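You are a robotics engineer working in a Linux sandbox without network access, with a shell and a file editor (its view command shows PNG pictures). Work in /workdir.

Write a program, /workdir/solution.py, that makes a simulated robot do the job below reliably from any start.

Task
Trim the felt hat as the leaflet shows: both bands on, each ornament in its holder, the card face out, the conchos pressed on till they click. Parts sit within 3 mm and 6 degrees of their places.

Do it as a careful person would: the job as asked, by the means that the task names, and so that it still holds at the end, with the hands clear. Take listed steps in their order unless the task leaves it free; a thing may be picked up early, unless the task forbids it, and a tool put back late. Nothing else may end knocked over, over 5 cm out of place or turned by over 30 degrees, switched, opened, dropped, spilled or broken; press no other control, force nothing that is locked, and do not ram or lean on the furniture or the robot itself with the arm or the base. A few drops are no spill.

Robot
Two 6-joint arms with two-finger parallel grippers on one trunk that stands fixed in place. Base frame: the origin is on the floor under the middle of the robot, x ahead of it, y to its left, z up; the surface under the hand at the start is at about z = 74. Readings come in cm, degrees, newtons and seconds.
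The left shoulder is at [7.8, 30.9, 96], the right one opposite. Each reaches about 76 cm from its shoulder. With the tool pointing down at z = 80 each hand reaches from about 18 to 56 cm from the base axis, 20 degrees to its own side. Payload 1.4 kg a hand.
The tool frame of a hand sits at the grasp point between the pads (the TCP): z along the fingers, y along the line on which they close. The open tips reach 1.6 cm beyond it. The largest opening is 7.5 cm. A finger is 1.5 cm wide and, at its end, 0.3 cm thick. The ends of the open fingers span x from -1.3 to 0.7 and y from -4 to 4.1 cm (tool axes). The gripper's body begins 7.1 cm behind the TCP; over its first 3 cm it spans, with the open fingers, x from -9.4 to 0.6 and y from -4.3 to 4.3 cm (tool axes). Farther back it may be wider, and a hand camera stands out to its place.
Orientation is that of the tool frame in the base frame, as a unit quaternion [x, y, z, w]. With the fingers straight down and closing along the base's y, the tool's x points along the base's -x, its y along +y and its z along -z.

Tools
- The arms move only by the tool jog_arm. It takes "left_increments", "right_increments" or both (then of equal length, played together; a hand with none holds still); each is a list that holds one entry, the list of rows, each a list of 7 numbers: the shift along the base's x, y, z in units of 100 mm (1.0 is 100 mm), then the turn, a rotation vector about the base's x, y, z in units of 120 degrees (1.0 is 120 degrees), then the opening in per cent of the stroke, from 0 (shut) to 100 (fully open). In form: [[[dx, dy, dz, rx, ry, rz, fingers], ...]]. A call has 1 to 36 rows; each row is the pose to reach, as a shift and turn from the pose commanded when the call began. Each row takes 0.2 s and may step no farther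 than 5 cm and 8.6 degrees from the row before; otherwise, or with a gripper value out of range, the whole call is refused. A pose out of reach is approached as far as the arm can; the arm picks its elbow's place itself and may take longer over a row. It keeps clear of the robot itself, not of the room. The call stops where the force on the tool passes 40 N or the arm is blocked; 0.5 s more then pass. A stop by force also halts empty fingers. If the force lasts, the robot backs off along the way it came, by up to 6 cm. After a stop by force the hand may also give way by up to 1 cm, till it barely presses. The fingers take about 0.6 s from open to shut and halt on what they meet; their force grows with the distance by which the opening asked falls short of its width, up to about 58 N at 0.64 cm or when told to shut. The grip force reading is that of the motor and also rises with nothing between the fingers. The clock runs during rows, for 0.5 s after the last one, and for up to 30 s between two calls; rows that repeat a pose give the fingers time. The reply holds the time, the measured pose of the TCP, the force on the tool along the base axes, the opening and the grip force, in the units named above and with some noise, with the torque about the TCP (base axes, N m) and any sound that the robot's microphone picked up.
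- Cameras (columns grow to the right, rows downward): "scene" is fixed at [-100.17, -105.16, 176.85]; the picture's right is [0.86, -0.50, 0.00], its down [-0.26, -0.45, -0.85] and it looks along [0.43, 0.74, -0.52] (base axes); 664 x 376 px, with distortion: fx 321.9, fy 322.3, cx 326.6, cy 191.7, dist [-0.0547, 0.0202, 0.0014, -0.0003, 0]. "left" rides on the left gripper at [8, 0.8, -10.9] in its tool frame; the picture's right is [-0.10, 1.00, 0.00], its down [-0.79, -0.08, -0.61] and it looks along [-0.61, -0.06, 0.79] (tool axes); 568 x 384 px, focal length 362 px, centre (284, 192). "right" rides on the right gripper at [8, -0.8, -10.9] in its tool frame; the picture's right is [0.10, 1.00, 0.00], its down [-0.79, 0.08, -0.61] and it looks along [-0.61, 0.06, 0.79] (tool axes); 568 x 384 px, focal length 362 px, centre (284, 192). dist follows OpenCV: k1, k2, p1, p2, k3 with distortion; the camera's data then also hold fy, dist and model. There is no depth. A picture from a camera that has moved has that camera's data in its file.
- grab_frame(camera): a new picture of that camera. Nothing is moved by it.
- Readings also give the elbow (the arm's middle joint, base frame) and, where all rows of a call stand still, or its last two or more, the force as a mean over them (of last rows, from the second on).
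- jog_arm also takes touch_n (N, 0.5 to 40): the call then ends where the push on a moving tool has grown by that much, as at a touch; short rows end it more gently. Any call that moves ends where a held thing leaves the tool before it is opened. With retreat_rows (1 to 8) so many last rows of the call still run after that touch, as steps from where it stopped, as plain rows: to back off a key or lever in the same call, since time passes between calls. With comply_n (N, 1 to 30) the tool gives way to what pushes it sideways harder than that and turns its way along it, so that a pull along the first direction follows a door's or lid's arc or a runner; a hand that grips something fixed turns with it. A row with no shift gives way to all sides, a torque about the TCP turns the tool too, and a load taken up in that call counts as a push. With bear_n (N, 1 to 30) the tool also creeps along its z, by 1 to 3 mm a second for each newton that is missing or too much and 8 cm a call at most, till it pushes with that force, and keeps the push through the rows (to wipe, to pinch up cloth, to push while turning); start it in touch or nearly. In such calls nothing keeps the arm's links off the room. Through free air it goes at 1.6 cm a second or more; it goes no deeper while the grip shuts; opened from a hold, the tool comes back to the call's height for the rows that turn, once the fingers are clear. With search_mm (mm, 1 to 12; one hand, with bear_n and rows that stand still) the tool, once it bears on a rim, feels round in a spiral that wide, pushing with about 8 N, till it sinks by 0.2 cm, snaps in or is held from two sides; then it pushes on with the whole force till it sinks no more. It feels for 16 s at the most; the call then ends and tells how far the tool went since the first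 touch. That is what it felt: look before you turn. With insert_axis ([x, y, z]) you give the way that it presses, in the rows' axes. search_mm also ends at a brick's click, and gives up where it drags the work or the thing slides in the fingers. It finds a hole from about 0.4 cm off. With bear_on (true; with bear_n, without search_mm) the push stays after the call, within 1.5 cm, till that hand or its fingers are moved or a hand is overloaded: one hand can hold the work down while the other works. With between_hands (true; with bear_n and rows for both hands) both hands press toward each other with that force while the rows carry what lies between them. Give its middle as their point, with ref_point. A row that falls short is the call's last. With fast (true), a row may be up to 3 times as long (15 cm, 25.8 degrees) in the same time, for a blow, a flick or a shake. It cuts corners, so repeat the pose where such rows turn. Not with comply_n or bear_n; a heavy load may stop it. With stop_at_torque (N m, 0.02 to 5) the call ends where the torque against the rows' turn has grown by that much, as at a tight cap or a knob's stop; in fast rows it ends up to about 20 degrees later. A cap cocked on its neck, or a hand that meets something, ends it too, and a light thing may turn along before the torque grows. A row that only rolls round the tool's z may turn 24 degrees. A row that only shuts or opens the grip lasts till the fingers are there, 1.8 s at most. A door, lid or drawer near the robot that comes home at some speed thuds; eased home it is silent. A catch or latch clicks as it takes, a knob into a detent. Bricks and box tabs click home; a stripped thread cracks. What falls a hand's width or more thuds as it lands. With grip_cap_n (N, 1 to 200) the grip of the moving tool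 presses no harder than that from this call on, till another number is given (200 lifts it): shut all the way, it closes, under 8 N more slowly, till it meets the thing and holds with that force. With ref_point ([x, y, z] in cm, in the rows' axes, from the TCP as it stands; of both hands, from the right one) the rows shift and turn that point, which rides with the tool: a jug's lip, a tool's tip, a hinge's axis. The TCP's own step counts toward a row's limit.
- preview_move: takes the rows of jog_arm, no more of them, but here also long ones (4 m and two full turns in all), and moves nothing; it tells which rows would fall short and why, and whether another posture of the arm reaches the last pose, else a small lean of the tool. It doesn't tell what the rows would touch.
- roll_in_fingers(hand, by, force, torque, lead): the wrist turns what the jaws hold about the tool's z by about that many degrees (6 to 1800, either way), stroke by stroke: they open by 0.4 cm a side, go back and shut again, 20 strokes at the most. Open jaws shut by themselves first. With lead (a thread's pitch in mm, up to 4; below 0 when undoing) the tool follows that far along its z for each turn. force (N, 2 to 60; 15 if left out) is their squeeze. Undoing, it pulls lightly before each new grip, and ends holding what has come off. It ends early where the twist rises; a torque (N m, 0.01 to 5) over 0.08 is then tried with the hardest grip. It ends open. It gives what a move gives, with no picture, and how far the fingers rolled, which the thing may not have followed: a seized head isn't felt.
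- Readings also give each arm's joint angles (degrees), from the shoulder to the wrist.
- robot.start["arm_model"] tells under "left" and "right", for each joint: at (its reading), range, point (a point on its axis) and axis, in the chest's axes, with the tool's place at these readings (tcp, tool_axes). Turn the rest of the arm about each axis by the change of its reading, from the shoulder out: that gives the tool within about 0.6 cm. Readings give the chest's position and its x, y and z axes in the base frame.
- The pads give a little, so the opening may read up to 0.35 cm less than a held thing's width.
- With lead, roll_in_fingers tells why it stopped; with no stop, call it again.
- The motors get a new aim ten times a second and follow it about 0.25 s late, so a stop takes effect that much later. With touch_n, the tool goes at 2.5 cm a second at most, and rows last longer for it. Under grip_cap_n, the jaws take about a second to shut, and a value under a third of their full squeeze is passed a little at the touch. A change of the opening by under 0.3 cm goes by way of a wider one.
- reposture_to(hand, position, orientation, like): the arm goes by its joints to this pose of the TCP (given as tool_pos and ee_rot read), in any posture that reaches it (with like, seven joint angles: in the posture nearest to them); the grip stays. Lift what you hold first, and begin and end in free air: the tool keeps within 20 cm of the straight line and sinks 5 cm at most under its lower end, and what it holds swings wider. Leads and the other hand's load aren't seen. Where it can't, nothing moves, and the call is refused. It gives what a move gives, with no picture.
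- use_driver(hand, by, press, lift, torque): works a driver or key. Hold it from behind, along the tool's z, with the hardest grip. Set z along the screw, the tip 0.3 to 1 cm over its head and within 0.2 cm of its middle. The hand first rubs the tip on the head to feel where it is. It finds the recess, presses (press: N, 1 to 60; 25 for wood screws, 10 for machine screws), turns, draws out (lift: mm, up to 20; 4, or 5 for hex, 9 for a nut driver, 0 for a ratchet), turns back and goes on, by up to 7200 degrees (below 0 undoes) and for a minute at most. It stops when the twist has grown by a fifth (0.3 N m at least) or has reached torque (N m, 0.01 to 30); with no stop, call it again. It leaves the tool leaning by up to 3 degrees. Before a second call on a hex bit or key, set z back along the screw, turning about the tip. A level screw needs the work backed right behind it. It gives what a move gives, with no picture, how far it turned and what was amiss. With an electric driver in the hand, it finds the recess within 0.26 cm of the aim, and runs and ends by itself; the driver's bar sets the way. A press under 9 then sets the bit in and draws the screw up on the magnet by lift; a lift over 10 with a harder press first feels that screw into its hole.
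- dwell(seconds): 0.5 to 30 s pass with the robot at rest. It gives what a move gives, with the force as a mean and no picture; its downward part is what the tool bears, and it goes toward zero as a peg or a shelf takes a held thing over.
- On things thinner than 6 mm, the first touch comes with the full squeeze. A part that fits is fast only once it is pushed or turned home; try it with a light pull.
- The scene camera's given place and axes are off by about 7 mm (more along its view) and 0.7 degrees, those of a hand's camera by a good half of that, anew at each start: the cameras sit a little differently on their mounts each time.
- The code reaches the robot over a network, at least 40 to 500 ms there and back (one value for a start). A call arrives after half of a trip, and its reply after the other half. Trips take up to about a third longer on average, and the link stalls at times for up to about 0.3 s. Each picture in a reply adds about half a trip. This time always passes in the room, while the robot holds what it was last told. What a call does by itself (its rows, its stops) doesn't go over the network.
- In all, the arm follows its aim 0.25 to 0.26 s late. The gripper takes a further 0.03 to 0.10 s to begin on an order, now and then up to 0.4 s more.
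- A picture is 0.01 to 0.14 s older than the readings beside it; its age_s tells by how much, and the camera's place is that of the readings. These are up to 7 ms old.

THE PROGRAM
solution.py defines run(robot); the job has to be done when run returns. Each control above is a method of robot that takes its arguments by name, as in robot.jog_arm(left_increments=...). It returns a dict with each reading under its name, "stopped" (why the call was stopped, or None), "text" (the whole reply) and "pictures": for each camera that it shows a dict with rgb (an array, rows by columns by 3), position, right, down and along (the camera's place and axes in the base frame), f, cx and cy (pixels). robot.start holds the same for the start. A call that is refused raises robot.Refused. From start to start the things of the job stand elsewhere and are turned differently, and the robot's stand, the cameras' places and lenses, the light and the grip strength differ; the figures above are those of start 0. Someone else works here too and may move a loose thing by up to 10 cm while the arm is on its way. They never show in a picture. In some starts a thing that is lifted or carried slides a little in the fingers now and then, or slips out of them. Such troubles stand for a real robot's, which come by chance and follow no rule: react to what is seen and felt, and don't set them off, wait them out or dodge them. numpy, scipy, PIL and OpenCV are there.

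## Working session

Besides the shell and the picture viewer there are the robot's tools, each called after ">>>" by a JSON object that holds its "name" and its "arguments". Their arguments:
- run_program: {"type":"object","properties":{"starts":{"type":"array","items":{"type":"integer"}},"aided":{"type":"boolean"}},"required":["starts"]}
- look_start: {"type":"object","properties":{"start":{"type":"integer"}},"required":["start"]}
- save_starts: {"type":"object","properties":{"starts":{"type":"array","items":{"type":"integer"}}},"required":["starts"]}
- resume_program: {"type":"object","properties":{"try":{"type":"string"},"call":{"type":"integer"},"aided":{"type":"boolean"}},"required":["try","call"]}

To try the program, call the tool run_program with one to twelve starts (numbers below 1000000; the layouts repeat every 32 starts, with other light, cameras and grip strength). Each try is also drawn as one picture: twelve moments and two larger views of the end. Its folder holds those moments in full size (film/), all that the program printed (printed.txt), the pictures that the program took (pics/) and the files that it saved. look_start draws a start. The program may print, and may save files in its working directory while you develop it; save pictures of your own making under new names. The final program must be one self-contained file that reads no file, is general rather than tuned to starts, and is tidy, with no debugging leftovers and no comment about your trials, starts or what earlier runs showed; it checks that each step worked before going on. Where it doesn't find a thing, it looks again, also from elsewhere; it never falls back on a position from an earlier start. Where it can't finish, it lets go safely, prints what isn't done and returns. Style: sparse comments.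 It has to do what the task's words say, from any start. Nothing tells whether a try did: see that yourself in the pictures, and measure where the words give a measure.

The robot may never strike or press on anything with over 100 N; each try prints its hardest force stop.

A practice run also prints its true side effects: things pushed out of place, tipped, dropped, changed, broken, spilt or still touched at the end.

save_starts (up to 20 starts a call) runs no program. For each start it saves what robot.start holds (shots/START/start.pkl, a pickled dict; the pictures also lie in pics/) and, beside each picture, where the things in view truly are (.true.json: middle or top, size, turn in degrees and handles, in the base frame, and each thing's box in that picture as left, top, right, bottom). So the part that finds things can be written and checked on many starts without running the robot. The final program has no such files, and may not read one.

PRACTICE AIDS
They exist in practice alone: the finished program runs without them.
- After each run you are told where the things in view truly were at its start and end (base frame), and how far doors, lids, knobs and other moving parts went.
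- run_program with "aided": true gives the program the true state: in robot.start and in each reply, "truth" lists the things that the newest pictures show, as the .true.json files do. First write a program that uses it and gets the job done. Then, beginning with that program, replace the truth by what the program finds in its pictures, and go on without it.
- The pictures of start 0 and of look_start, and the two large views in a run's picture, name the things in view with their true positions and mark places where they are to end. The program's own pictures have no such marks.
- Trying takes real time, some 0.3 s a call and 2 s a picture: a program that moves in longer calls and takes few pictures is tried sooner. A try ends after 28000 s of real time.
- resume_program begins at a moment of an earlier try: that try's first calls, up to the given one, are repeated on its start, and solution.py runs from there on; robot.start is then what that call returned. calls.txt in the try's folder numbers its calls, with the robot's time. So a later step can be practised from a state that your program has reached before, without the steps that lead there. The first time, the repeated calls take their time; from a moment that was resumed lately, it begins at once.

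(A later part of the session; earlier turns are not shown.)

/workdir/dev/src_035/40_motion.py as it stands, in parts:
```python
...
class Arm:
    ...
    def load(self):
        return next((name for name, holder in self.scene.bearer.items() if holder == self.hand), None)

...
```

```bash
cd /workdir && cat dev/src/20_models.py dev/src/25_shapes.py
```

```text
# ---------------------------------------------------------------- edge models

COLOUR = dict(table=(150, 108, 75), felt=(105, 95, 100), wood=(220, 180, 120), shade=(120, 85, 35),
              hat=(205, 180, 130), binding=(180, 138, 95), stud=(130, 90, 15), rim=(150, 95, 70),
              leather=(50, 24, 15), bore=(50, 28, 5), brass=(200, 160, 60), tube=(150, 90, 20),
              bead=(50, 180, 170), silver=(130, 115, 105), finger=(30, 30, 30), paper=(235, 230, 222),
              quill=(215, 205, 185), red=(165, 30, 30), teal=(25, 105, 100), pheasant=(120, 65, 25),
              stalk=(65, 65, 20), flower=(215, 180, 30), star=(160, 105, 20), heart=(195, 80, 120),
              daisy=(60, 110, 175), ground=(np.nan,) * 3)
UP = np.array([0.0, 0, 1])
STEM = 0.19
TUBES = {'pheasant': (-10.49, -2.84, -17.7), 'teal': (-8.86, -5.66, -12.6), 'red': (-6.41, -7.77, -8.3),
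         'flower': (-3.52, -9.06, -4), 'star': (6.18, -7.92, 7.4), 'heart': (9.02, -5.47, 12.7),
         'daisy': (10.66, -2.29, 18.4)}
STUDS = np.array([(12.92, -4.44), (13.83, 0), (12.92, 4.44)])


def edge(P, T, left, right, facing=(0, 0, 0), also=(0, 0, 0), radius=0, weight=1):
    """Rows of point, tangent, left and right colour, two normals that must face the camera, a rod's radius, weight."""
    parts = np.broadcast_arrays(*map(np.atleast_2d, (P, unit(np.array(T, float)), COLOUR[left], COLOUR[right], facing, also)))
    return np.c_[np.hstack(parts), np.tile((radius, weight), (len(parts[0]), 1))]


def oval(a, b, z, n, x=0, y=0):
    t = (np.arange(n) + 0.5) * 2 * np.pi / n
    return np.c_[x + a * np.cos(t), y + b * np.sin(t), z + 0 * t], unit(np.c_[-a * np.sin(t), b * np.cos(t), 0 * t])


def line(points, n):
    points = np.array(points, float)
    steps = np.diff(points, axis=0)
    along = ((np.arange(n) + 0.5) / n)[:, None, None]
    return (points[:-1] + along * steps).reshape(-1, 3), unit(np.tile(steps, (n, 1)))


def sided(P, T, left, right, side):
    """A level edge that shows only from its right (1) or its left (-1)."""
    return edge(P, T, left, right, side * np.cross(T, UP))


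def rod(P, T, radius, colour, ground='ground'):
    return np.vstack([edge(P, sign * np.array(T), colour, ground, radius=radius) for sign in (1, -1)])


def ball(centre, radius, colour, n, lower_half=False):
    T = oval(1, 1, 0, n)[1]
    if lower_half:
        return edge(centre, T, colour, 'ground', 0.25 * np.cross(T, UP), radius=radius)
    return rod(centre, unit(T + np.outer(np.arange(n) % 2, UP)), radius, colour)


def crease(P, a, b, colour):
    """Where two faces with the normals a and b meet; it is an outline if just one of them shows."""
    return np.vstack([edge(P, np.cross(m, n), colour, 'ground', 30 * np.array(m), -30 * np.array(n)) for m, n in ((a, b), (b, a))])


def upright(outline):
    return [(x, 0, z) for x, z in outline]


def plate(outline, half, colour, n):
    P, T = line(upright(outline), n)
    return np.vstack([crease(P + (0, side * half, 0), (0, side, 0), np.cross(T, (0, -1, 0)), colour) for side in (1, -1)])


def stem(top):
    """Stems mirror their ground or lie in shade, so their edges may have any contrast."""
    return np.r_[rod(*line([(0, 0, 0.5), (0, 0, top)], 10), STEM, 'ground'), rod((0, 0, 0.25), UP, 0.15, 'ground'),
                 ball((0, 0, 0.1), 0.1, 'ground', 16, True)]


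def board_edges(top):
    return np.r_[
        edge(*line([(-11.72, 9, 0.86), (-11.72, -14.25, 0.86), (11.72, -14.25, 0.86), (11.72, 9, 0.86)], 20), 'felt', 'wood'),
        sided(*line([(-12.5, 9, 0.8), (-12.5, -15, 0.8), (12.5, -15, 0.8), (12.5, 9, 0.8)], 20), 'wood', 'table', -1),
        sided(*line([(10.7, 10.56, 0.86), (-10.7, 10.56, 0.86)], 20), 'felt', 'shade', -1),
        sided(*line([(10.7, 10.56, top), (-10.7, 10.56, top)], 10), 'shade', 'wood', -1),
        edge(*line([(10.7, 13.01, top), (-10.7, 13.01, top)], 20), 'wood', 'table', (0, -1, -0.5))]


def curl(y):
    y = np.minimum(np.abs(y) / 14.41, 1)
    return 0.46 + 0.12 * y ** 2 + 1.15 * y ** 4 + 0.11 * y ** 8


def hat_edges(a=15.97, b=14.41, c=0.07, d=0.26, z=-0.25):
    P = oval(a, b, 0, 100)[0]
    P[:, 2] = curl(P[:, 1])
    T = np.roll(P, -1, 0) - np.roll(P, 1, 0)
    studs = [edge(*oval(0.56, 0.56, 0.56, 10, x, y), 'ground', 'ground') for x, y in STUDS]
    return np.vstack([edge(P, T, 'hat', 'binding', weight=0.2), *studs,
                      edge(P[::2] * (1 + c / a, 1 + d / b, 1) + (0, 0, z), T[::2], 'binding', 'table', radius=0.1, weight=0.2)])


def placed(edges, T):
    edges = edges.copy()
    edges[:, :3] = carry(T, edges[:, :3])
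    for k in (3, 12, 15):
        edges[:, k:k + 3] = edges[:, k:k + 3] @ T[:3, :3].T
    return edges


def pocket_edges(w=2.29, i=1.99, s=0.145, f=0.38, lz=0.19, fz=1.79, bz=2.44):
    rows = [edge(*line([(-2.1, s, bz), (2.1, s, bz)], 8), 'rim', 'leather', (0, -1, 0.35)),
            sided(*line([(-2.1, -f, fz), (2.1, -f, fz)], 8), 'rim', 'leather', 1),
            edge(*line([(-1.9, -s, fz), (1.9, -s, fz)], 8), 'leather', 'rim', (0, -1, 0.35)),
            crease(line([(-2.1, -f, fz), (2.1, -f, fz)], 8)[0], UP, (0, -1, 0), 'rim'),
            crease(line([(-2.1, -f, lz), (2.1, -f, lz)], 8)[0], -UP, (0, -1, 0), 'leather')]
    for side in (1, -1):
        for x, z, span, colours in ((w, bz, (0.25, 0.75), ('rim', 'leather')), (w, fz, (-0.3, 0.1), ('rim', 'leather')),
                                    (i, fz, (-0.08, 0.08), ('leather', 'rim'))):
            rows.append(sided(*line([(x * side, y, z) for y in span[::side]], 3), *colours, 1))
        rows += [crease(line([(w * side, -f, 0.3), (w * side, -f, 1.5)], 4)[0], (0, -1, 0), (side, 0, 0), 'leather'),
                 crease(line([(w * side, -f, lz), (w * side, 0.4, lz)], 3)[0], -UP, (side, 0, 0), 'leather')]
    return np.vstack(rows)


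def leather_edges(px=0.645, py=-9.44, pa=1, tr=0.5, tb=0.18, br=0.34, tz=2.8, **pocket):
    rows = [sided(*oval(9.52, 8.16, 2.87, 70), 'leather', 'rim', -1),
            sided(*oval(9.52, 8.16, 2.87, 50), 'ground', 'rim', 1),
            sided(*oval(9.9, 8.54, 2.87, 50), 'rim', 'ground', -1),
            sided(*oval(9.82, 8.46, 0, 40), 'ground', 'leather', -1),
            placed(pocket_edges(**pocket), flat(px, py, 0, pa))]
    for x, y, _ in TUBES.values():
        P, T = oval(tr, tr, tb, 8, x, y)
        rows += [edge(*oval(br, br, tz, 10, x, y), 'bore', 'brass'), edge(P, T, 'tube', 'ground', 0.3 * np.cross(T, UP)),
                 rod(*line([(x, y, 0.3), (x, y, 2.5)], 4), tr, 'tube')]
    return np.vstack(rows)


def bead_edges(r=0.34, a=9.97, b=8.59, e=0.035):
    t = np.radians(np.arange(0, 360, 5))
    t += e * np.sin(2 * t)
    P, T = np.c_[a * np.cos(t), b * np.sin(t), 0 * t], unit(np.c_[-a * np.sin(t), b * np.cos(t), 0 * t])
    silver = np.arange(72) % 6 == 0
    joints = [edge(P[silver] + 0.42 * side * T[silver] + 0.1 * across * np.cross(T[silver], UP), side * np.cross(T[silver], UP), 'bead', 'silver')
              for side in (1, -1) for across in (1, -1)]
    return np.vstack([rod(P[~silver], T[~silver], r, 'bead'), *joints])


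def feather_edges(colour, length):
    t, width = (0.04, 0.1, 0.2, 0.35, 0.5, 0.65, 0.8, 0.92, 1), (0.55, 0.8, 1.05, 1.22, 1.24, 1.12, 0.85, 0.5, 0.1)
    half = np.c_[width, 3.7 + (length - 3.7) * np.array(t)]
    vane = plate(np.r_[half, half[::-1] * (-1, 1)], 0.06, colour, 2)
    shaft = rod(*line([(0, 0, 4.2), (0, 0, length)], 14), 0.09, 'quill', colour)
    shafts = [np.c_[shaft[:, :12], np.tile((0, 0.6 * side, 0), (len(shaft), 1)), shaft[:, 15:]] for side in (1, -1)]
    return np.r_[vane, *shafts, stem(3.7)]


def rosette(points, outer, inner):
    k = np.arange(2 * points + 1)
    r, t = np.where(k % 2, inner, outer), k * np.pi / points
    return np.c_[-r * np.sin(t), 6.65 + r * np.cos(t)]


def heart():
    half = np.array([(0, 5.6), (0.45, 6.05), (0.9, 6.55), (1.03, 7), (0.85, 7.35), (0.5, 7.42), (0.15, 7.2)])
    return np.r_[half, half[::-1] * (-1, 1)]


def card_edges():
    rows = [plate([(-1.9, 0), (1.9, 0), (1.9, 6), (-1.9, 6), (-1.9, 0)], 0.05, 'ground', 8)]
    rows += [crease([(1.9 * side, 0, 0)] * 3, (0, 0, -1), (side, 0, 0), 'paper') for side in (1, -1)]
    for x, z, w, h, n in ((0, 3, 1.03, 1.4, 5), (-1.35, 5.42, 0.2, 0.28, 1)):
        P, T = line(upright([(x, z - h), (x + w, z), (x, z + h), (x - w, z), (x, z - h)]), n)
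        rows.append(edge(P - (0, 0.05, 0), T, 'red', 'paper', (0, -0.6, 0)))
    return np.vstack(rows)


def concho_edges(r=1.2, h=0.6, s=0.55, z=0.85):
    return np.r_[edge(*oval(s, s, z, 20), 'bead', 'silver', UP), sided(*oval(r, r, h, 24), 'ground', 'ground', -1),
                 sided(*oval(r, r, 0, 24), 'ground', 'ground', 1)]


def leaflet_edges():
    return edge(*line([(-21, -2, 21), (-21, -9.6, 0.1), (21, -9.6, 0.1), (21, -2, 21)], 30), 'paper', 'ground', (0, -1, 0.3))


def finger_edges(opening):
    outline = [(0.79, 0.16, 1.16), (0.81, 0.62, -1.5), (0.84, 2.06, -5)]
    back = [(-3.48, 0, -2.5), (-0.39, -0.15, 0.96), (0.79, -0.11, 1.16)]
    rows = []
    for side in (1, -1):
        for points, n in ((outline, 10), ([back[2], outline[0]], 3), (back, 6))[:3 if opening > 5 else 2]:
            points = (np.array(points) + (0, opening / 2, 0)) * (1, side, 1)
            rows.append(edge(*line(points[::-side], n), 'finger', 'felt'))
    return np.vstack(rows)


# ---------------------------------------------------------------- solids, as signed distances

def box(P, low, high):
    d = np.maximum(np.subtract(low, P), P - high)
    return np.linalg.norm(np.maximum(d, 0), axis=-1) + np.minimum(d.max(-1), 0)


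def off_oval(P, a, b):
    x, y = P[..., 0] + 1e-6, P[..., 1]
    r = np.hypot(x / a, y / b)
    return (r - 1) * r / np.hypot(x / a ** 2, y / b ** 2)


def slab(side, P, low, high):
    up = np.maximum(low - P[..., 2], P[..., 2] - high)
    return np.hypot(np.maximum(side, 0), np.maximum(up, 0)) + np.minimum(np.maximum(side, up), 0)


def hat_solid(P):
    taper = np.interp(P[..., 2], (0.5, 9, 10, 10.7, 11.2), (0, 0.9, 1.05, 1.4, 2))
    return np.minimum(slab(off_oval(P, 16.1, 14.7), P, 0, curl(P[..., 1])), slab(off_oval(P, 9.7, 8.35) + taper, P, 0, 11.2))


def board_solid(top):
    return lambda P: np.minimum(box(P, (-12.5, -15, 0), (12.5, 15, 0.85)), box(P, (-11.7, 10.55, 0), (11.7, 13, top)))


def pick_board_solid(P):
    Q = np.abs(P - (0, -4.5, 0))
    blocks = np.minimum(box(Q, (7.6, -1, 0), (11.7, 0.55, 1.7)), box(Q, (-1, 6.2, 0), (0.55, 10.3, 1.7)))
    return np.minimum(board_solid(3.0)(P), blocks)


def leather_solid(P):
    tubes = np.min([np.hypot(P[..., 0] - x, P[..., 1] - y) for x, y, _ in TUBES.values()], 0) - 0.55
    wall = np.abs(off_oval(P, 10.01, 8.65) + 0.105 * np.clip(P[..., 2], 0, 3)) - 0.19
    return np.minimum(slab(np.minimum(wall, tubes), P, 0, 2.8), box(P, (-1.67, -9.78, 0.2), (2.87, -8.6, 2.3)))


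def bead_solid(P):
    return np.hypot(off_oval(P, 9.97, 8.61), P[..., 2]) - 0.4


def ornament_solid(neck, width, depth, length):
    return lambda P: np.minimum(box(P, (-width, -depth, neck), (width, depth, length)),
                                slab(np.hypot(P[..., 0], P[..., 1]) - 0.08, P, 0, neck))


def concho_solid(P):
    return slab(np.hypot(P[..., 0], P[..., 1]) - 1.2, P, 0, 0.8)


def leaflet_solid(P):
    lean = (np.abs(P[..., 1]) - 9.7) * 0.94 + P[..., 2] * 0.34
    return np.maximum(np.maximum(lean, np.abs(P[..., 0]) - 21), P[..., 2] - 26.5)


def robot_solid(P):
    """The platform and the shoulders, with the margin that the robot keeps from them."""
    shoulders = slab(np.hypot(P[..., 0] - 6, np.abs(P[..., 1]) - 30) - 6, P, 0, 103)
    return np.minimum(box(P, (-30, -38, 79.5), (14, 38, 85)), shoulders) - 2.6


class Kind:
    """A thing's edges, its solid, balls that stand for it while it is carried, and the edge points that prove it."""

    def __init__(self, edges, solid, points=((0, 0, 0),), radius=0.2, enough=40):
        self.edges, self.solid, self.enough = edges, solid, enough
        self.balls = np.c_[points, np.full(len(points), radius)]
        self.middle = (edges[:, :3].min(0) + edges[:, :3].max(0)) / 2
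        self.extent = np.linalg.norm(edges[:, :3] - self.middle, axis=1).max() + 1.5


def ornament(edges, neck, width, depth, length):
    points = [(x, 0, z) for z in np.arange(0.2, length, 0.9) for x in ((0,) if z < neck else (0.2 - width, 0, width - 0.2))]
    kind = Kind(np.vstack(edges), ornament_solid(neck, width, depth, length), points, enough=14)
    kind.neck, kind.depth, kind.length = neck, depth, length
    return kind


FEATHERS = {'red': 13.2, 'teal': 14.3, 'pheasant': 15.6}
PICKS = {'star': rosette(5, 1.17, 0.62), 'heart': heart(), 'daisy': rosette(8, 1.08, 0.85)}
CONCHOS = ('concho 1', 'concho 2', 'concho 3')
KINDS = {
    'hat': Kind(hat_edges(), hat_solid),
    'leather band': Kind(leather_edges(), leather_solid,
                         np.r_[oval(10, 8.65, 0.2, 24)[0], [(1.03 * x, 1.03 * y, 0.4) for x, y, _ in TUBES.values()]]),
    'bead band': Kind(bead_edges(), bead_solid, oval(9.97, 8.61, 0, 24)[0], 0.4),
    'feather board': Kind(board_edges(3.82), board_solid(3.8)),
    'pick board': Kind(board_edges(3.02), pick_board_solid),
    'leaflet': Kind(leaflet_edges(), leaflet_solid, enough=25),
    'card': ornament([card_edges()], 0, 1.9, 0.05, 6),
    'flower': ornament([ball((0, 0, 10), 1.08, 'flower', 10), stem(8.8)], 9, 1.05, 1.05, 11),
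    **{name: ornament([feather_edges(name, length)], 4.2, 1.2, 0.1, length) for name, length in FEATHERS.items()},
    **{name: ornament([plate(outline, 0.28, name, 2), stem(5.5)], 5.7, 1.05, 0.3, outline[:, 1].max())
       for name, outline in PICKS.items()},
    **{name: Kind(concho_edges(), concho_solid, oval(0.8, 0.8, 0.4, 6)[0], 0.4, 10)
       for name in CONCHOS}}
RACKS = {'red': ('feather board', -8.7), 'pheasant': ('feather board', -2.9), 'flower': ('feather board', 2.9),
         'teal': ('feather board', 8.7), 'card': ('pick board', -8.7), 'heart': ('pick board', -2.9),
         'daisy': ('pick board', 2.9), 'star': ('pick board', 8.7)}
SEATS = {'leather band': ('hat', shift(z=0.47)), 'bead band': ('hat', shift(z=3.72)),
         'card': ('leather band', flat(0.645, -9.44, 0.25, 1)),
         **{name: ('leather band', flat(x, y, 0.25, yaw)) for name, (x, y, yaw) in TUBES.items()}}
```

```bash
cd /workdir && cat dev/src/10_geom.py; ls runs/035_start235/pics | head -30; cat dev/build.sh; cat dev/harness.py
```

```text
"""Trim the felt hat: both bands, the card, three conchos, three picks, the feathers and the flower.

Lengths are in cm and angles in degrees. Each thing has an edge model. One Kalman filter fits these
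to the hand cameras' pictures, and with them the arms' joint offsets and the cameras' mounts.
"""
import itertools
from collections import Counter

import cv2
import numpy as np
from scipy.sparse.csgraph import dijkstra
from scipy.spatial.transform import Rotation

TABLE = 74.0
HANDS = ('left', 'right')
DOWN = np.diag([-1.0, 1, -1, 1])


# ---------------------------------------------------------------- frames

def shift(x=0.0, y=0.0, z=0.0):
    T = np.eye(4)
    T[:3, 3] = x, y, z
    return T


def turn(axis, angle):
    i, j = {'x': (1, 2), 'y': (2, 0), 'z': (0, 1)}[axis]
    c, s = np.cos(np.radians(angle)), np.sin(np.radians(angle))
    T = np.eye(4)
    T[i, i], T[i, j], T[j, i], T[j, j] = c, -s, s, c
    return T


def frame(R, p):
    T = shift(*p)
    T[:3, :3] = R
    return T


def screw(d):
    return frame(cv2.Rodrigues(np.radians(d[3:]))[0], d[:3])


def gap(A, B):
    """Shift and rotation vector from pose B to pose A, in the axes that both are given in."""
    return np.r_[A[:3, 3] - B[:3, 3], Rotation.from_matrix(A[:3, :3] @ B[:3, :3].T).as_rotvec(degrees=True)]


def moved(T, d):
    return shift(*(T[:3, 3] + d[:3])) @ screw(np.r_[0, 0, 0, d[3:]]) @ frame(T[:3, :3], (0, 0, 0))


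def inv(T):
    return frame(T[:3, :3].T, -T[:3, :3].T @ T[:3, 3])


def carry(T, P):
    return np.asarray(P) @ T[:3, :3].T + T[:3, 3]


def unit(v):
    return v / (np.linalg.norm(v, axis=-1, keepdims=True) + 1e-12)


def heading(T):
    return np.degrees(np.arctan2(T[1, 0], T[0, 0]))


def wrap(angle):
    return (angle + 180) % 360 - 180


def flat(x, y, z, yaw):
    return shift(x, y, z) @ turn('z', yaw)


def aim(p, yaw=0.0, pitch=0.0):
    """A tool pose pointing down; its camera looks along yaw, and pitch lifts the fingers that way."""
    return flat(*p, yaw) @ turn('y', -pitch) @ DOWN


# ---------------------------------------------------------------- arm

BASE = {'left': np.array([6.0, 30, 96]), 'right': np.array([6.0, -30, 96])}
UPPER, FORE, BEND, WRIST = 26.4, np.hypot(24.5, 6), np.degrees(np.arctan2(6, 24.5)), 7.4
HAND = np.array([4.4, 0, 16.63])
LOWEST = np.array([-69, -88, 22, -88, -88, -118])
HIGHEST = np.array([69, 118, 172, 88, 88, 118])


def links(hand, q):
    """Frames of the shoulder, the elbow, the two wrist joints and the tool."""
    shoulder = flat(*BASE[hand], q[0]) @ shift(x=2) @ turn('y', q[1])
    elbow = shoulder @ shift(z=UPPER) @ turn('y', q[2])
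    wrist = elbow @ turn('y', -BEND) @ shift(z=FORE) @ turn('y', BEND + q[3])
    palm = wrist @ shift(z=WRIST) @ turn('y', -180) @ turn('x', q[4]) @ turn('z', q[5]) @ DOWN
    return shoulder, elbow, wrist, palm, palm @ shift(*HAND)


def forward(hand, q):
    return links(hand, q)[-1]


def inverse(hand, T):
    palm = T[:3, 3] - T[:3, :3] @ HAND - BASE[hand]
    swing = np.degrees(np.arctan2(palm[1], palm[0]))
    R = (turn('z', -swing) @ T @ DOWN)[:3, :3]
    pitch, roll, spin = np.degrees([np.arctan2(R[0, 2], R[2, 2]), np.arcsin(np.clip(-R[1, 2], -1, 1)),
                                    np.arctan2(R[1, 0], R[1, 1])])
    x = np.hypot(*palm[:2]) - 2 + WRIST * np.sin(np.radians(pitch))
    z = palm[2] + WRIST * np.cos(np.radians(pitch))
    cosine = (x * x + z * z - UPPER ** 2 - FORE ** 2) / (2 * UPPER * FORE)
    if abs(cosine) > 1:
        return None
    bend = np.arccos(cosine)
    lift = np.degrees(np.arctan2(x, z) - np.arctan2(FORE * np.sin(bend), UPPER + FORE * np.cos(bend)))
    fold = np.degrees(bend) + BEND
    return np.array([swing, lift, fold, pitch + 180 - lift - fold, roll, spin])


def slack(q):
    return -99 if q is None else min((q - LOWEST).min(), (HIGHEST - q).min())

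000_left.json
000_left.png
000_right.json
000_right.png
000_scene.json
000_scene.png
004_left.json
004_left.png
006_left.json
006_left.png
009_left.json
009_left.png
012_left.json
012_left.png
015_left.json
015_left.png
017_left.json
017_left.png
021_right.json
021_right.png
024_right.json
024_right.png
027_right.json
027_right.png
029_right.json
029_right.png
032_right.json
032_right.png
034_right.json
034_right.png
#!/bin/bash
# build.sh NAME: dev build with harness + dev/NAME.py ; build.sh final: clean build
cd /workdir
if [ "$1" = final ]; then cat dev/src/[0-9]*.py | grep -v '^ *trace(' > solution.py; else cat dev/src/[0-9]*.py dev/harness.py dev/$1.py > solution.py; fi
python3 -m py_compile solution.py && wc -l solution.py

# ======== dev harness (not part of the final program)
import pickle, traceback, zlib, base64, time
np.set_printoptions(precision=2,suppress=True,linewidth=200)
TRUE={'hat':'western felt hat','leather band':'leather hat band','bead band':'turquoise bead hat band','feather board':'feather board','pick board':'hat pick board','leaflet':'hat trimming leaflet',
 'pheasant':'barred pheasant feather','teal':'teal feather','red':'red feather','flower':'dried button flower','star':'star hat pick','heart':'heart hat pick','daisy':'daisy hat pick','card':'small playing card'}
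class Spy:
    def __init__(s,robot):
        s.r=robot; s.start=dict(robot.start); s.Refused=robot.Refused; s.log=[]; s.truth={}; s.n=0; s.scene=None; s.note(robot.start); s.t=0
    def note(s,r):
        for t in r.get('truth',[]): s.truth[t['name'] if 'concho' not in t['name'] else s.ckey(t)]=t
    def ckey(s,t):
        near=[k for k,u in s.truth.items() if isinstance(k,tuple) and np.linalg.norm(np.subtract(u['centre'],t['centre']))<1.5]
        if near: return near[0]
        return ('concho',len(s.truth)+s.n*100)
    def __getattr__(s,name):
        def call(**kw):
            r=getattr(s.r,name)(**kw); s.n+=1; s.note(r); s.t=r.get('time',s.t)
            s.log.append(dict(n=s.n,name=name,kw=kw,r={k:v for k,v in r.items() if k!='pictures'}))
            if name!='preview_move' and (r.get('stopped') or 'sound' in r.get('text','') or 'short' in r.get('text','')): say('CALL',[l[:150] for l in r['text'].splitlines() if not l.startswith(('left_','right_','chest','time','truth'))])
            return r
        return call
SPY=[None]; SHOTS=[]; MARKS={}
TF=open('trace.txt','w')
def say(*a): print('[%d %ds]'%(SPY[0].n,SPY[0].t),*a,flush=True,file=TF)
_look=Arm.look
def look(self):
    out=_look(self); p=self.picture
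    SHOTS.append(dict(n=SPY[0].n,hand=self.hand,q=p.q,opening=p.opening,scene=self.scene.copy().__dict__,counts=out,truth=SPY[0].log[-1]['r'].get('truth')))
    SHOTS[-1]['t']=SPY[0].t
    SHOTS[-1]['scene']['cov']=SHOTS[-1]['scene']['cov'].astype(np.float32)
    return out
Arm.look=look
def cnt(r,*names): return ' '.join('%s %d/%d'%(k[:7],*v) for k,v in (r or {}).items() if v[1] and (not names or k in names))
def tru(n):
    t=SPY[0].truth.get(TRUE.get(n,n)); return t and (t['centre'],t['yaw'],t['tilt'],t['foot_top_z'])
def truepose(n):
    t=SPY[0].truth[TRUE[n]]; T=flat(*t['centre'][:2],{'leather band':t['centre'][2]-1.4,'bead band':t['centre'][2]}.get(n,74),t['yaw'])
    return T@shift(y=0.45) if n=='leather band' else T
def dev_main(robot,body):
    SPY[0]=Spy(robot)
    if not robot.start.get('pictures',{}).get('left') or not robot.start['pictures'].get('right'):
        SPY[0].start['pictures']={c:SPY[0].grab_frame(camera=c)['pictures'][c] for c in ('scene','left','right')}
    try: body(SPY[0])
    except Exception: print(traceback.format_exc()[-500:]); say(traceback.format_exc())
    finally: pickle.dump(dict(log=SPY[0].log,shots=SHOTS,marks=MARKS,truth0=robot.start.get('truth')),open('log.pkl','wb'))

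def setup(robot):
    sc=Scene(); A={h:Arm(robot,sc,h) for h in HANDS}
    for h in HANDS: sc.track('fingers',A[h].picture)
    for n in ('feather board','pick board','hat','leather band','bead band'): sc.put(n,truepose(n),(.05,.05,.02,.03,.03,.4))
    for n in ('leather band','bead band'):
        if np.hypot(*(sc[n]-sc['hat'])[:2,3])<3: sc.put(n,SEATS[n][1]@turn('z',heading(sc[n])-heading(sc['hat'])),(.1,.1,.03,.1,.1,1),'hat')
    for n,(b,x) in RACKS.items(): sc.put(n,shift(x,11.78,.8),(.06,.06,.02,2.5,2.5,4),b)
    for h,b in (('left','feather board'),('right','pick board')):
        c=carry(sc[b],(0,-4,0))
        for dx,dy,z,yaw in ((-1,0,99,0),(0,4,96,-55),(0,-4,96,55)):
            A[h].travel(aim((c[0]+dx,c[1]+dy,z),yaw),7.5); r=A[h].look(); sc.track('fingers',A[h].picture)
    if TRUE['leaflet'] in SPY[0].truth: sc.put('leaflet',truepose('leaflet'),(.1,.1,.02,.03,.03,.6))
    return sc,A
def where(n,ref='leather band'):
    t=SPY[0].truth[TRUE[n]]; return carry(inv(truepose(ref)),t['centre']),t['yaw']-SPY[0].truth[TRUE[ref]]['yaw'],t['tilt'],t['foot_top_z'][0]

def fmt(x,name=None):
    if isinstance(x,dict): return cnt(x,name,'leather band','hat','feather board','pick board')
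    if isinstance(x,(float,np.floating)): return '%.2f'%x
    if isinstance(x,(tuple,list)): return '('+' '.join(fmt(y) for y in x)+')'
    return str(x)
def trace(tag,*a):
    name=a[0] if a and isinstance(a[0],str) else None
    try: extra=where(name) if name in RACKS and TRUE[name] in SPY[0].truth else (tru(name),) if name in TRUE and tru(name) else ()
    except Exception: extra=()
    say(tag,*[fmt(x,name) for x in a],*(['|'] if extra else []),*map(fmt,extra))
    if tag=='FAILED': print(SPY[0].n,int(SPY[0].t),tag,*a,flush=True)
def tc(point,ref=None):
    C=[t for k,t in SPY[0].truth.items() if isinstance(k,tuple)]
    if not C: return None
    t=min(C,key=lambda t:np.linalg.norm(np.array(t['centre'])-point)); c=np.array(t['centre'])
    return (carry(inv(truepose(ref)),c) if ref and TRUE[ref] in SPY[0].truth else c),t['tilt']
def setup_job(robot):
    job=Job(robot); job.scene,job.arms=setup(robot); return job
```

View /workdir/runs/035_start235/film.png

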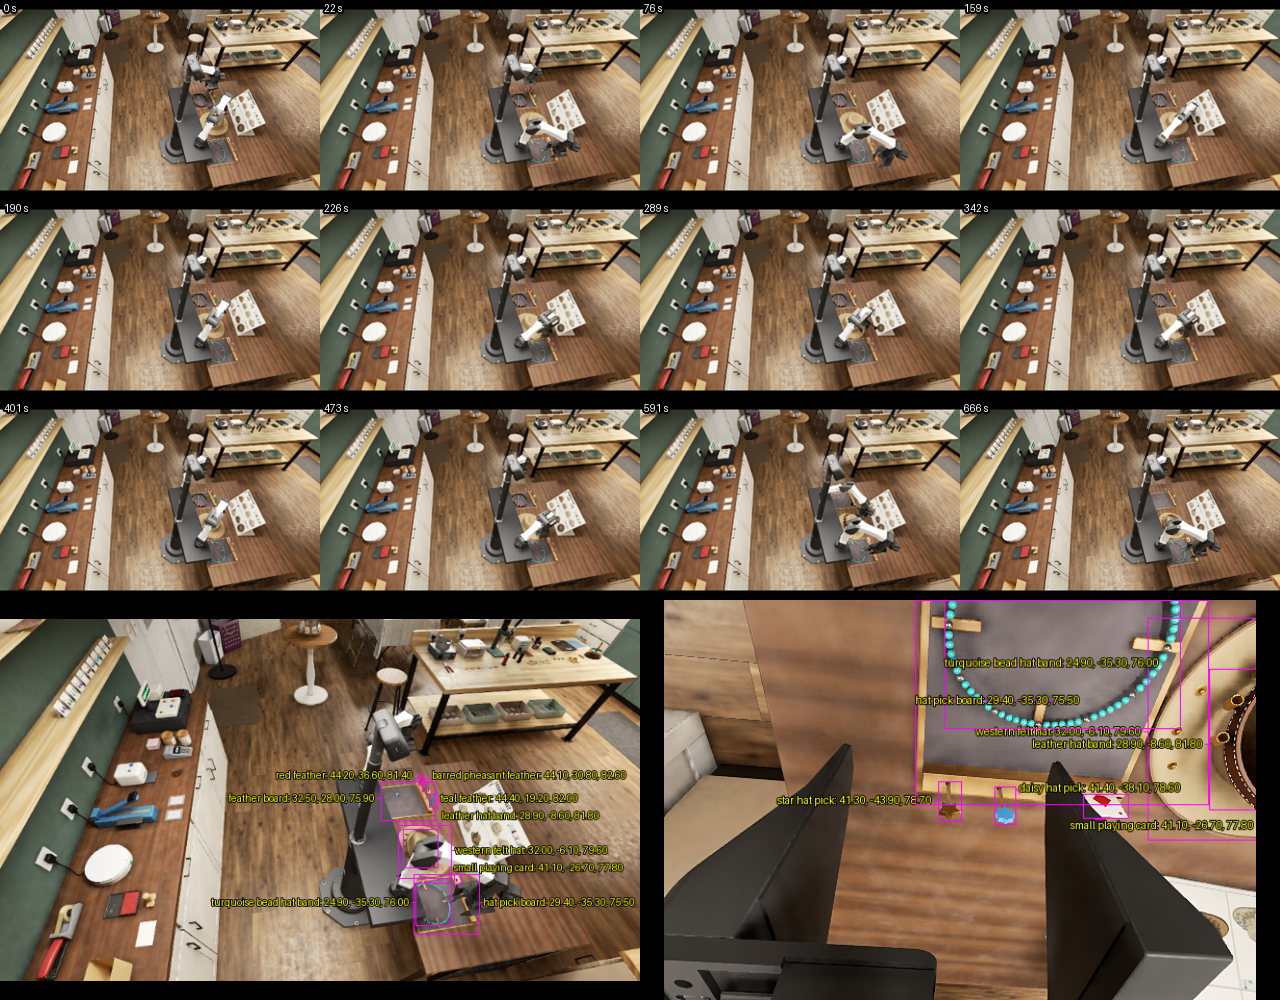

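```bash
cd /workdir && grep -v "drag" runs/035_start235/trace.txt | cut -c1-260 | sed -n 20,75p; for r in runs/0[23]*; do if grep -q "stroke" $r/trace.txt 2>/dev/null; then echo $r; grep -E "stroke" $r/trace.txt | cut -c1-150; fi; done
```

```text
[114 288s] studs 0.16 0 pick bo 28/28 hat 83/88
[120 295s] look None pick bo 0/11 hat 37/46
[134 312s] stroke right -66.12 -89.55 [35.79 -4.62] True ((30.50 -6.50 79.60) -67.00 0 (74.00 85.20))
[140 323s] found hat [30.64 -6.28 74.  ] -67.15 | ((30.50 -6.50 79.60) -67.00 0 (74.00 85.20))
[142 332s] studs 0.13 0 pick bo 27/27 hat 84/88
[147 339s] look None pick bo 0/11 hat 37/45
[160 354s] stroke right -67.01 -89.75 [35.63 -4.72] True ((30.60 -6.50 79.60) -67.00 0 (74.00 85.20))
[166 364s] found hat [30.62 -6.32 74.  ] -67.20 | ((30.60 -6.50 79.60) -67.00 0 (74.00 85.20))
[168 373s] studs 0.14 0 pick bo 28/28 hat 79/88
[173 380s] look None pick bo 0/12 hat 35/45
[186 395s] stroke right -67.10 -89.80 [35.64 -4.69] True ((30.60 -6.50 79.60) -68.00 0 (74.00 85.20))
[192 406s] found hat [30.67 -6.31 74.  ] -67.24 | ((30.60 -6.50 79.60) -68.00 0 (74.00 85.20))
[194 416s] studs 0.14 0 pick bo 26/26 hat 79/88
[194 416s] FAILED hat the hat cannot be turned | ((30.60 -6.50 79.60) -68.00 0 (74.00 85.20))
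[197 421s] studs 0.13 0 pick bo 28/28 hat 80/87
[202 427s] look None pick bo 0/12 hat 37/46
[214 443s] stroke right -67.26 -88.84 [31.58 -6.02] True ((29.80 -6.70 79.60) -77.00 0 (74.00 85.20))
[220 453s] found hat [29.85 -6.4  74.  ] -77.06 | ((29.80 -6.70 79.60) -77.00 0 (74.00 85.20))
[222 462s] studs 0.15 0 pick bo 46/50 hat 70/84
[227 469s] look None pick bo 15/19 hat 36/45
[237 481s] stroke right -77.24 -88.78 [31.55 -6.04] True ((29.90 -6.60 79.60) -79.00 0 (74.00 85.20))
[243 491s] found hat [29.95 -6.45 74.  ] -78.63 | ((29.90 -6.60 79.60) -79.00 0 (74.00 85.20))
[245 499s] studs 0.13 0 pick bo 47/51 hat 75/85
[250 512s] look None feather 17/17 hat 19/25
[259 523s] stroke left -78.89 -90.09 [30.64 -6.42] True ((31.20 -6.60 79.60) -84.00 0 (74.00 85.20))
[265 538s] found hat [31.28 -6.47 74.  ] -83.52 | ((31.20 -6.60 79.60) -84.00 0 (74.00 85.20))
[267 546s] studs 0.13 0 pick bo 49/54 hat 76/88
[267 546s] DONE hat | ((31.20 -6.60 79.60) -84.00 0 (74.00 85.20))
[272 556s] plan leather band left [-5.62  6.8   2.93] -148.47 7.80 (0.10 2.05) | ((28.80 27.60 76.20) -90.00 0 (74.80 77.60))
[274 560s] take leather band feather 21/38 leather 30/53 | ((28.80 27.60 76.20) -90.00 0 (74.80 77.60))
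[276 562s] take leather band feather 20/34 leather 13/23 | ((28.80 27.60 76.20) -90.00 0 (74.80 77.60))
[282 570s] grip leather band 0.32 [-0.01  0.07 -0.08 -0.44 -0.51 -0.01] | ((29.20 27.20 76.30) -87.00 0 (74.80 77.70))
[284 572s] refit leather band (0.00 0) [0. 0. 0. 0. 0. 0.] | ((29.40 27.20 80.30) -87.00 0 (78.90 81.80))
[286 580s] look leather band hat 17/23 | ((31.00 -6.80 88.20) -81.00 1 (86.50 89.90))
[286 580s] refit leather band (0.00 0) [0. 0. 0. 0. 0. 0.] | ((31.00 -6.80 88.20) -81.00 1 (86.50 89.90))
[289 583s] look leather band hat 15/21 | ((31.00 -7.10 87.50) -80.00 1 (85.90 89.10))
[289 583s] refit leather band (0.00 0) [0. 0. 0. 0. 0. 0.] | ((31.00 -7.10 87.50) -80.00 1 (85.90 89.10))
[293 587s] look leather band hat 12/18 | ((30.90 -7.00 85.00) -80.00 1 (83.40 86.50))
[293 587s] refit leather band (0.00 0) [0. 0. 0. 0. 0. 0.] | ((30.90 -7.00 85.00) -80.00 1 (83.40 86.50))
[296 590s] look leather band hat 12/18 | ((31.10 -6.90 82.00) -81.00 1 (80.40 83.60))
[296 590s] refit leather band (0.00 0) [0. 0. 0. 0. 0. 0.] | ((31.10 -6.90 82.00) -81.00 1 (80.40 83.60))
[298 592s] release leather band 5.40 [-0.23  0.26  4.84 -0.12  0.91  0.03] | ((31.20 -6.80 80.60) -81.00 2 (78.80 82.30))
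[305 602s] check leather 0/168 pick bo 12/16 hat 70/85
[310 616s] check feather 0/10 leather 0/129 hat 90/101
[310 616s] band leather band [ 0.  0.  0. -0.  0.  0.] | ((28.90 -8.60 81.80) -64.00 40 (73.10 90.50))
[310 616s] FAILED leather band the leather band is not seated | ((28.90 -8.60 81.80) -64.00 40 (73.10 90.50))
[314 622s] check feather 18/18 leather 0/112 hat 36/43
[317 625s] check feather 0/10 leather 0/70 pick bo 0/8 hat 92/101
[317 625s] band leather band [ 0.  0.  0. -0. -0.  0.] | ((28.90 -8.60 81.80) -64.00 40 (73.10 90.50))
[317 625s] FAILED leather band no hand can bring the leather band to the hat | ((28.90 -8.60 81.80) -64.00 40 (73.10 90.50))
[321 632s] check feather 18/18 leather 0/124 hat 36/43
[324 636s] check feather 0/11 leather 0/114 hat 88/99
[324 636s] band leather band [ 0.  0. -0. -0. -0.  0.] | ((28.90 -8.60 81.80) -64.00 40 (73.10 90.50))
[324 636s] FAILED leather band no hand can bring the leather band to the hat | ((28.90 -8.60 81.80) -64.00 40 (73.10 90.50))
[328 643s] check feather 17/17 leather 0/130 hat 34/43
[331 646s] check feather 0/11 leather 0/111 pick bo 0/8 hat 93/101
runs/028_start32
[33 173s] stroke right (6.10 4.80 0.10) 89.39 -5.75 ((40.40 -20.70 79.60) 44.00 0 (74.00 85.20))
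[47 223s] stroke right (7.00 1.10 4.10) 42.47 -52.70 ((43.20 -18.40 79.60) -41.00 0 (74.00 85.20))
[62 271s] stroke left (-8.30 2.80 4.80) -42.35 -90.00 ((42.70 -17.80 79.60) -62.00 0 (74.00 85.20))
[75 319s] stroke left (-8.80 4.50 5.50) -62.41 -90.00 ((42.70 -17.70 79.60) -67.00 0 (74.00 85.20))
[88 365s] stroke left (-9.10 4.70 5.20) -67.48 -90.00 ((42.60 -17.60 79.60) -68.00 0 (74.00 85.20))
[101 410s] stroke left (-8.20 6.10 5.70) -68.68 -90.00 ((42.60 -17.60 79.60) -69.00 0 (74.00 85.20))
[114 456s] stroke left (-6.40 4.00 5.50) -69.83 -90.00 ((42.60 -17.60 79.60) -69.00 0 (74.00 85.20))
[128 504s] stroke left (-8.80 5.70 4.90) -69.90 -90.00 ((42.60 -17.50 79.60) -69.00 0 (74.00 85.20))
[142 555s] stroke left (-8.30 6.40 5.60) -70.78 -90.00 ((42.60 -17.50 79.60) -69.00 0 (74.00 85.20))
[155 603s] stroke left (-8.90 7.10 5.80) -70.48 -90.00 ((42.60 -17.50 79.60) -69.00 0 (74.00 85.20))
[171 654s] stroke left (-8.80 3.40 4.70) -70.28 -90.00 ((42.80 -17.70 79.60) -77.00 0 (74.00 85.20))
[184 698s] stroke left (-10.00 4.40 5.30) -78.26 -90.00 ((42.90 -17.80 79.60) -80.00 0 (74.00 85.20))
[197 741s] stroke left (-9.80 3.60 5.20) -80.99 -90.00 ((42.90 -17.80 79.60) -81.00 0 (74.00 85.20))
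[210 785s] stroke left (-9.60 5.20 6.00) -82.69 -90.00 ((42.90 -17.80 79.60) -82.00 0 (74.00 85.20))
[223 827s] stroke left (-10.70 5.50 5.10) -82.61 -90.00 ((42.90 -17.80 79.60) -82.00 0 (74.00 85.20))
[236 870s] stroke left (-9.60 5.00 5.60) -82.79 -90.00 ((42.90 -17.80 79.60) -82.00 0 (74.00 85.20))
[250 913s] stroke left (-6.40 3.90 5.30) -82.69 -90.00 ((42.90 -17.80 79.60) -82.00 0 (74.00 85.20))
[263 956s] stroke left (-7.70 2.50 5.30) -82.80 -90.00 ((42.90 -17.80 79.60) -82.00 0 (74.00 85.20))
[276 998s] stroke left (-9.00 4.70 5.20) -82.95 -90.00 ((42.90 -17.80 79.60) -82.00 0 (74.00 85.20))
[289 1040s] stroke left (-9.10 4.30 4.80) -82.90 -90.00 ((42.90 -17.80 79.60) -82.00 0 (74.00 85.20))
[305 1087s] stroke left (-9.90 7.20 6.70) -82.88 -90.00 ((42.90 -17.80 79.60) -82.00 0 (74.00 85.20))
runs/028_start53
[35 181s] stroke right (-12.60 -3.00 5.60) 179.17 -90.00 ((39.00 -9.80 79.60) -83.00 0 (74.00 85.20))
[50 222s] stroke left (-11.40 3.20 6.60) -81.57 -90.00 ((39.10 -7.80 79.60) -110.00 0 (74.00 85.20))
[86 338s] stroke left (4.60 -0.40 1.10) -107.86 -90.00 ((39.00 -8.00 79.60) -106.00 0 (74.00 85.20))
[101 396s] stroke left (8.00 -2.80 3.40) -104.39 -90.00 ((38.90 -8.10 79.60) -104.00 0 (74.00 85.20))
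[115 439s] stroke left (7.90 -4.60 1.80) -102.30 -90.00 ((38.90 -8.20 79.60) -103.00 0 (74.00 85.20))
runs/029_start43
[49 188s] stroke right 4.13 -88.51 [36.11 -5.44] ((30.20 -6.30 79.60) -55.00 0 (74.00 85.20))
[77 231s] stroke right -55.13 -88.93 [35.86 -4.69] ((33.70 -6.00 79.60) -78.00 0 (74.00 85.20))
[99 276s] stroke left -78.70 -89.45 [35.54 -4.89] ((33.20 -3.80 79.60) -96.00 0 (74.00 85.20))
runs/029_start64
[48 180s] stroke right 89.72 -10.08 [ 39.49 -17.25] ((40.10 -20.80 79.60) 40.00 0 (74.00 85.20))
[79 240s] stroke right 39.16 -46.04 [ 40.27 -18.53] ((36.40 -23.10 79.80) -9.00 1 (73.90 85.70))
[109 287s] stroke right -9.36 -77.98 [ 38.22 -18.66] ((34.80 -23.50 80.30) -44.00 3 (73.80 86.80))
[140 334s] stroke right -44.37 -90.41 [ 37.87 -17.76] ((39.00 -19.10 79.60) -73.00 0 (74.00 85.20))
[160 374s] stroke left -74.09 -90.33 [ 38.09 -17.76] ((40.30 -17.80 79.60) -78.00 0 (74.00 85.20))
[183 421s] stroke left -78.52 -89.84 [ 38.57 -18.57] ((39.60 -17.70 79.60) -83.00 0 (74.00 85.20))
runs/029_start84
[48 193s] stroke right -4.15 -90.28 [ 43.44 -20.73] ((38.80 -17.00 79.60) -94.00 0 (74.00 85.20))
[69 237s] stroke right -94.06 -89.39 [ 43.28 -21.18] ((40.40 -20.60 79.60) -84.00 0 (74.00 85.20))
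[88 275s] stroke right -84.04 -89.58 [ 42.9  -21.25] ((41.20 -22.10 79.60) -82.00 0 (74.00 85.20))
runs/029_start85
[51 210s] stroke right 178.91 -90.04 [45.91 -8.19] ((40.40 -9.80 79.60) -89.00 0 (74.00 85.20))
[72 261s] stroke left -87.78 -89.31 [45.55 -7.94] ((43.20 -8.60 79.60) -98.00 0 (74.00 85.20))
runs/032_start128
[49 182s] stroke right 89.68 -10.91 [ 39.43 -17.17] ((39.90 -21.70 79.60) 25.00 0 (74.00 85.20))
[79 245s] stroke right 24.56 -56.48 [ 39.18 -19.32] ((36.20 -24.70 80.10) -19.00 3 (73.70 86.60))
[115 300s] stroke right -19.78 -79.51 [ 38.87 -18.62] ((34.80 -24.60 80.30) -38.00 3 (73.80 86.80))
[148 355s] stroke right -37.89 -89.77 [ 38.46 -17.85] ((39.40 -18.60 79.60) -83.00 0 (74.00 85.20))
runs/032_start148
[49 192s] stroke right -4.14 -90.14 [ 43.03 -20.7 ] ((39.50 -18.00 79.60) -89.00 0 (74.00 85.20))
[69 231s] stroke right -89.13 -89.37 [ 42.97 -20.94] ((41.40 -21.70 79.60) -82.00 0 (74.00 85.20))
[609 1218s] stroke right -81.81 -89.67 [ 38.67 -17.49] ((41.40 -18.60 79.60) -80.00 0 (74.00 85.20))
[633 1279s] stroke left -80.07 -89.81 [ 39.08 -18.6 ] ((41.30 -18.60 79.60) -81.00 0 (74.00 85.20))
[655 1337s] stroke left -80.28 -90.13 [ 38.96 -18.29] ((41.30 -18.40 79.60) -81.00 0 (74.00 85.20))
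[678 1401s] stroke left -80.49 -89.87 [ 38.87 -18.27] ((41.30 -18.30 79.60) -81.00 0 (74.00 85.20))
[699 1466s] stroke left -80.60 -89.51 [ 39.25 -18.2 ] ((41.30 -18.30 79.60) -81.00 0 (74.00 85.20))
[719 1523s] stroke left -80.66 -89.28 [ 39.1  -18.33] ((41.30 -18.30 79.60) -81.00 0 (74.00 85.20))
[740 1584s] stroke left -80.55 -89.12 [ 39.01 -18.25] ((41.30 -18.30 79.60) -81.00 0 (74.00 85.20))
[761 1641s] stroke left -80.63 -89.76 [ 38.95 -18.32] ((41.30 -18.30 79.60) -81.00 0 (74.00 85.20))
[783 1704s] stroke left -80.74 -89.07 [ 40.76 -16.35] ((41.10 -17.10 79.60) -86.00 0 (74.00 85.20))
runs/033_start171
[49 203s] stroke right 4.55 -88.05 [35.92 -5.78] True ((30.20 -6.40 79.60) -55.00 0 (74.00 85.20))
[78 259s] stroke right -54.95 -88.55 [35.56 -5.07] True ((34.00 -6.00 79.60) -80.00 0 (74.00 85.20))
[96 303s] stroke left -80.55 -89.73 [34.7  -4.86] True ((31.80 -3.40 79.60) -99.00 0 (74.00 85.20))
[116 352s] stroke right -99.07 -89.93 [35.22 -4.98] True ((31.50 -5.70 79.60) -82.00 0 (74.00 85.20))
[135 400s] stroke left -82.42 -82.23 [34.93 -4.98] True ((30.10 -2.80 79.60) -101.00 0 (74.00 85.20))
[157 449s] stroke right -100.85 -89.85 [34.97 -5.01] True ((30.60 -5.70 79.60) -81.00 0 (74.00 85.20))
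runs/033_start180
[49 180s] stroke right -3.61 -89.74 [ 43.31 -20.66] True ((39.70 -18.20 79.60) -88.00 0 (74.00 85.20))
[64 211s] stroke right -87.62 -87.12 [ 43.11 -20.31] False ((42.30 -20.80 79.60) -91.00 0 (74.00 85.20))
[730 1113s] stroke right -90.46 -90.19 [ 41.68 -18.57] False ((41.10 -18.20 79.60) -90.00 0 (74.00 85.20))
runs/033_start181
[50 185s] stroke right 177.94 -89.86 [45.84 -8.26] True ((39.40 -9.80 79.60) -87.00 0 (74.00 85.20))
[69 224s] stroke left -86.56 -87.09 [44.2  -8.92] False ((44.10 -8.80 79.60) -86.00 0 (74.00 85.20))
runs/033_start184
[610 1030s] stroke right -92.11 -91.81 [ 44.47 -16.47] False ((44.40 -15.60 79.60) -93.00 0 (74.00 85.20))
runs/035_start224
[48 198s] stroke right 90.10 -9.75 [ 39.41 -17.  ] True ((39.80 -21.20 79.60) 39.00 0 (74.00 85.20))
[78 271s] stroke right 38.80 -47.23 [ 40.73 -18.15] True ((36.30 -23.50 79.80) -10.00 1 (73.90 85.70))
[114 338s] stroke right -10.27 -77.43 [ 38.75 -19.05] True ((32.80 -23.60 80.30) -36.00 3 (73.70 86.80))
[148 404s] stroke right -35.56 -86.56 [ 39.55 -18.94] True ((32.30 -23.30 80.40) -42.00 4 (73.60 87.20))
[182 472s] stroke right -40.99 -89.84 [ 40.26 -18.7 ] True ((32.20 -23.20 80.40) -43.00 4 (73.60 87.20))
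[214 534s] stroke right -42.48 -90.22 [ 36.98 -17.97] True ((30.60 -21.20 79.60) -54.00 0 (74.00 85.20))
[240 585s] stroke right -53.89 -84.41 [ 31.27 -21.1 ] True ((28.10 -22.30 79.60) -65.00 0 (74.00 85.20))
[267 639s] stroke right -65.01 -88.55 [ 31.44 -21.32] True ((30.70 -21.80 79.60) -84.00 0 (74.00 85.20))
runs/035_start235
[49 184s] stroke right 4.94 -88.34 [36.27 -5.38] True ((30.10 -6.40 79.60) -53.00 0 (74.00 85.20))
[79 229s] stroke right -52.73 -90.06 [34.47 -5.27] True ((30.20 -6.40 79.60) -65.00 0 (74.00 85.20))
[106 269s] stroke right -64.66 -88.30 [35.36 -4.68] True ((30.40 -6.50 79.60) -66.00 0 (74.00 85.20))
[134 312s] stroke right -66.12 -89.55 [35.79 -4.62] True ((30.50 -6.50 79.60) -67.00 0 (74.00 85.20))
[160 354s] stroke right -67.01 -89.75 [35.63 -4.72] True ((30.60 -6.50 79.60) -67.00 0 (74.00 85.20))
[186 395s] stroke right -67.10 -89.80 [35.64 -4.69] True ((30.60 -6.50 79.60) -68.00 0 (74.00 85.20))
[214 443s] stroke right -67.26 -88.84 [31.58 -6.02] True ((29.80 -6.70 79.60) -77.00 0 (74.00 85.20))
[237 481s] stroke right -77.24 -88.78 [31.55 -6.04] True ((29.90 -6.60 79.60) -79.00 0 (74.00 85.20))
[259 523s] stroke left -78.89 -90.09 [30.64 -6.42] True ((31.20 -6.60 79.60) -84.00 0 (74.00 85.20))
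runs/035_start244
[52 193s] stroke right -3.90 -89.76 [ 42.85 -20.86] True ((44.20 -20.00 79.60) -42.00 0 (74.00 85.20))
[74 244s] stroke right -41.83 -89.35 [ 43.11 -20.72] True ((45.00 -20.10 79.60) -62.00 0 (74.00 85.20))
[96 289s] stroke right -61.27 -89.65 [ 43.01 -20.99] True ((45.40 -20.50 79.60) -73.00 0 (74.00 85.20))
[116 333s] stroke right -73.21 -90.23 [ 42.99 -21.08] True ((45.40 -20.70 79.60) -79.00 0 (74.00 85.20))
[140 381s] stroke right -78.43 -89.49 [ 42.72 -21.14] True ((45.40 -20.70 79.60) -79.00 0 (74.00 85.20))
[159 425s] stroke right -78.75 -90.16 [ 43.09 -21.42] True ((45.40 -21.00 79.60) -82.00 0 (74.00 85.20))
[719 1402s] stroke right -81.44 -81.59 [ 41.86 -17.72] False ((41.80 -17.10 79.60) -82.00 0 (74.00 85.20))
runs/035_start248
[906 1318s] stroke right -92.66 -92.98 [ 44.9  -16.29] False ((44.40 -15.50 79.60) -93.00 0 (74.00 85.20))
runs/035_start251
[443 755s] stroke right -88.99 -89.48 [ 41.86 -18.64] False ((41.80 -17.80 79.60) -89.00 0 (74.00 85.20))
```

```bash
cd /workdir && grep -il "crease\|dent\|ridge" dev/*.py; export OMP_NUM_THREADS=1; python3 - <<'E'
import cv2,numpy as np,glob
fs=['runs/035_start235/pics/032_right.png','runs/035_start235/pics/034_right.png','runs/035_start235/pics/015_left.png','runs/035_start224/pics/029_right.png']
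ims=[cv2.imread(f) for f in fs if cv2.imread(f) is not None]
while len(ims)<4: ims.append(ims[0]*0)
cv2.imwrite('tmp/a.png',np.vstack([np.hstack(ims[:2]),np.hstack(ims[2:4])]))
E
python3 - <<'E'
import json,glob
f=glob.glob('/workdir/shots/0/pics/*right*.true.json')+glob.glob('/workdir/shots/0/pics/*scene*.true.json')
for g in f:
    d=json.load(open(g))
    for t in (d if isinstance(d,list) else d.get('things',[])):
        if 'felt' in t['name']: print(t)
E
```

```text
{'name': 'western felt hat', 'centre': [38.7, -17.4, 79.6], 'size': [32.2, 29.4, 11.2], 'yaw': 90.0, 'tilt': 0, 'foot_top_z': [74.0, 85.2], 'box': [162, 0, 481, 213]}
{'name': 'western felt hat', 'centre': [38.7, -17.4, 79.6], 'size': [32.2, 29.4, 11.2], 'yaw': 90.0, 'tilt': 0, 'foot_top_z': [74.0, 85.2], 'box': [438, 183, 497, 225]}[ WARN:0@0.078] global loadsave.cpp:275 findDecoder imread_('runs/035_start224/pics/029_right.png'): can't open/read file: check file path/integrity
```

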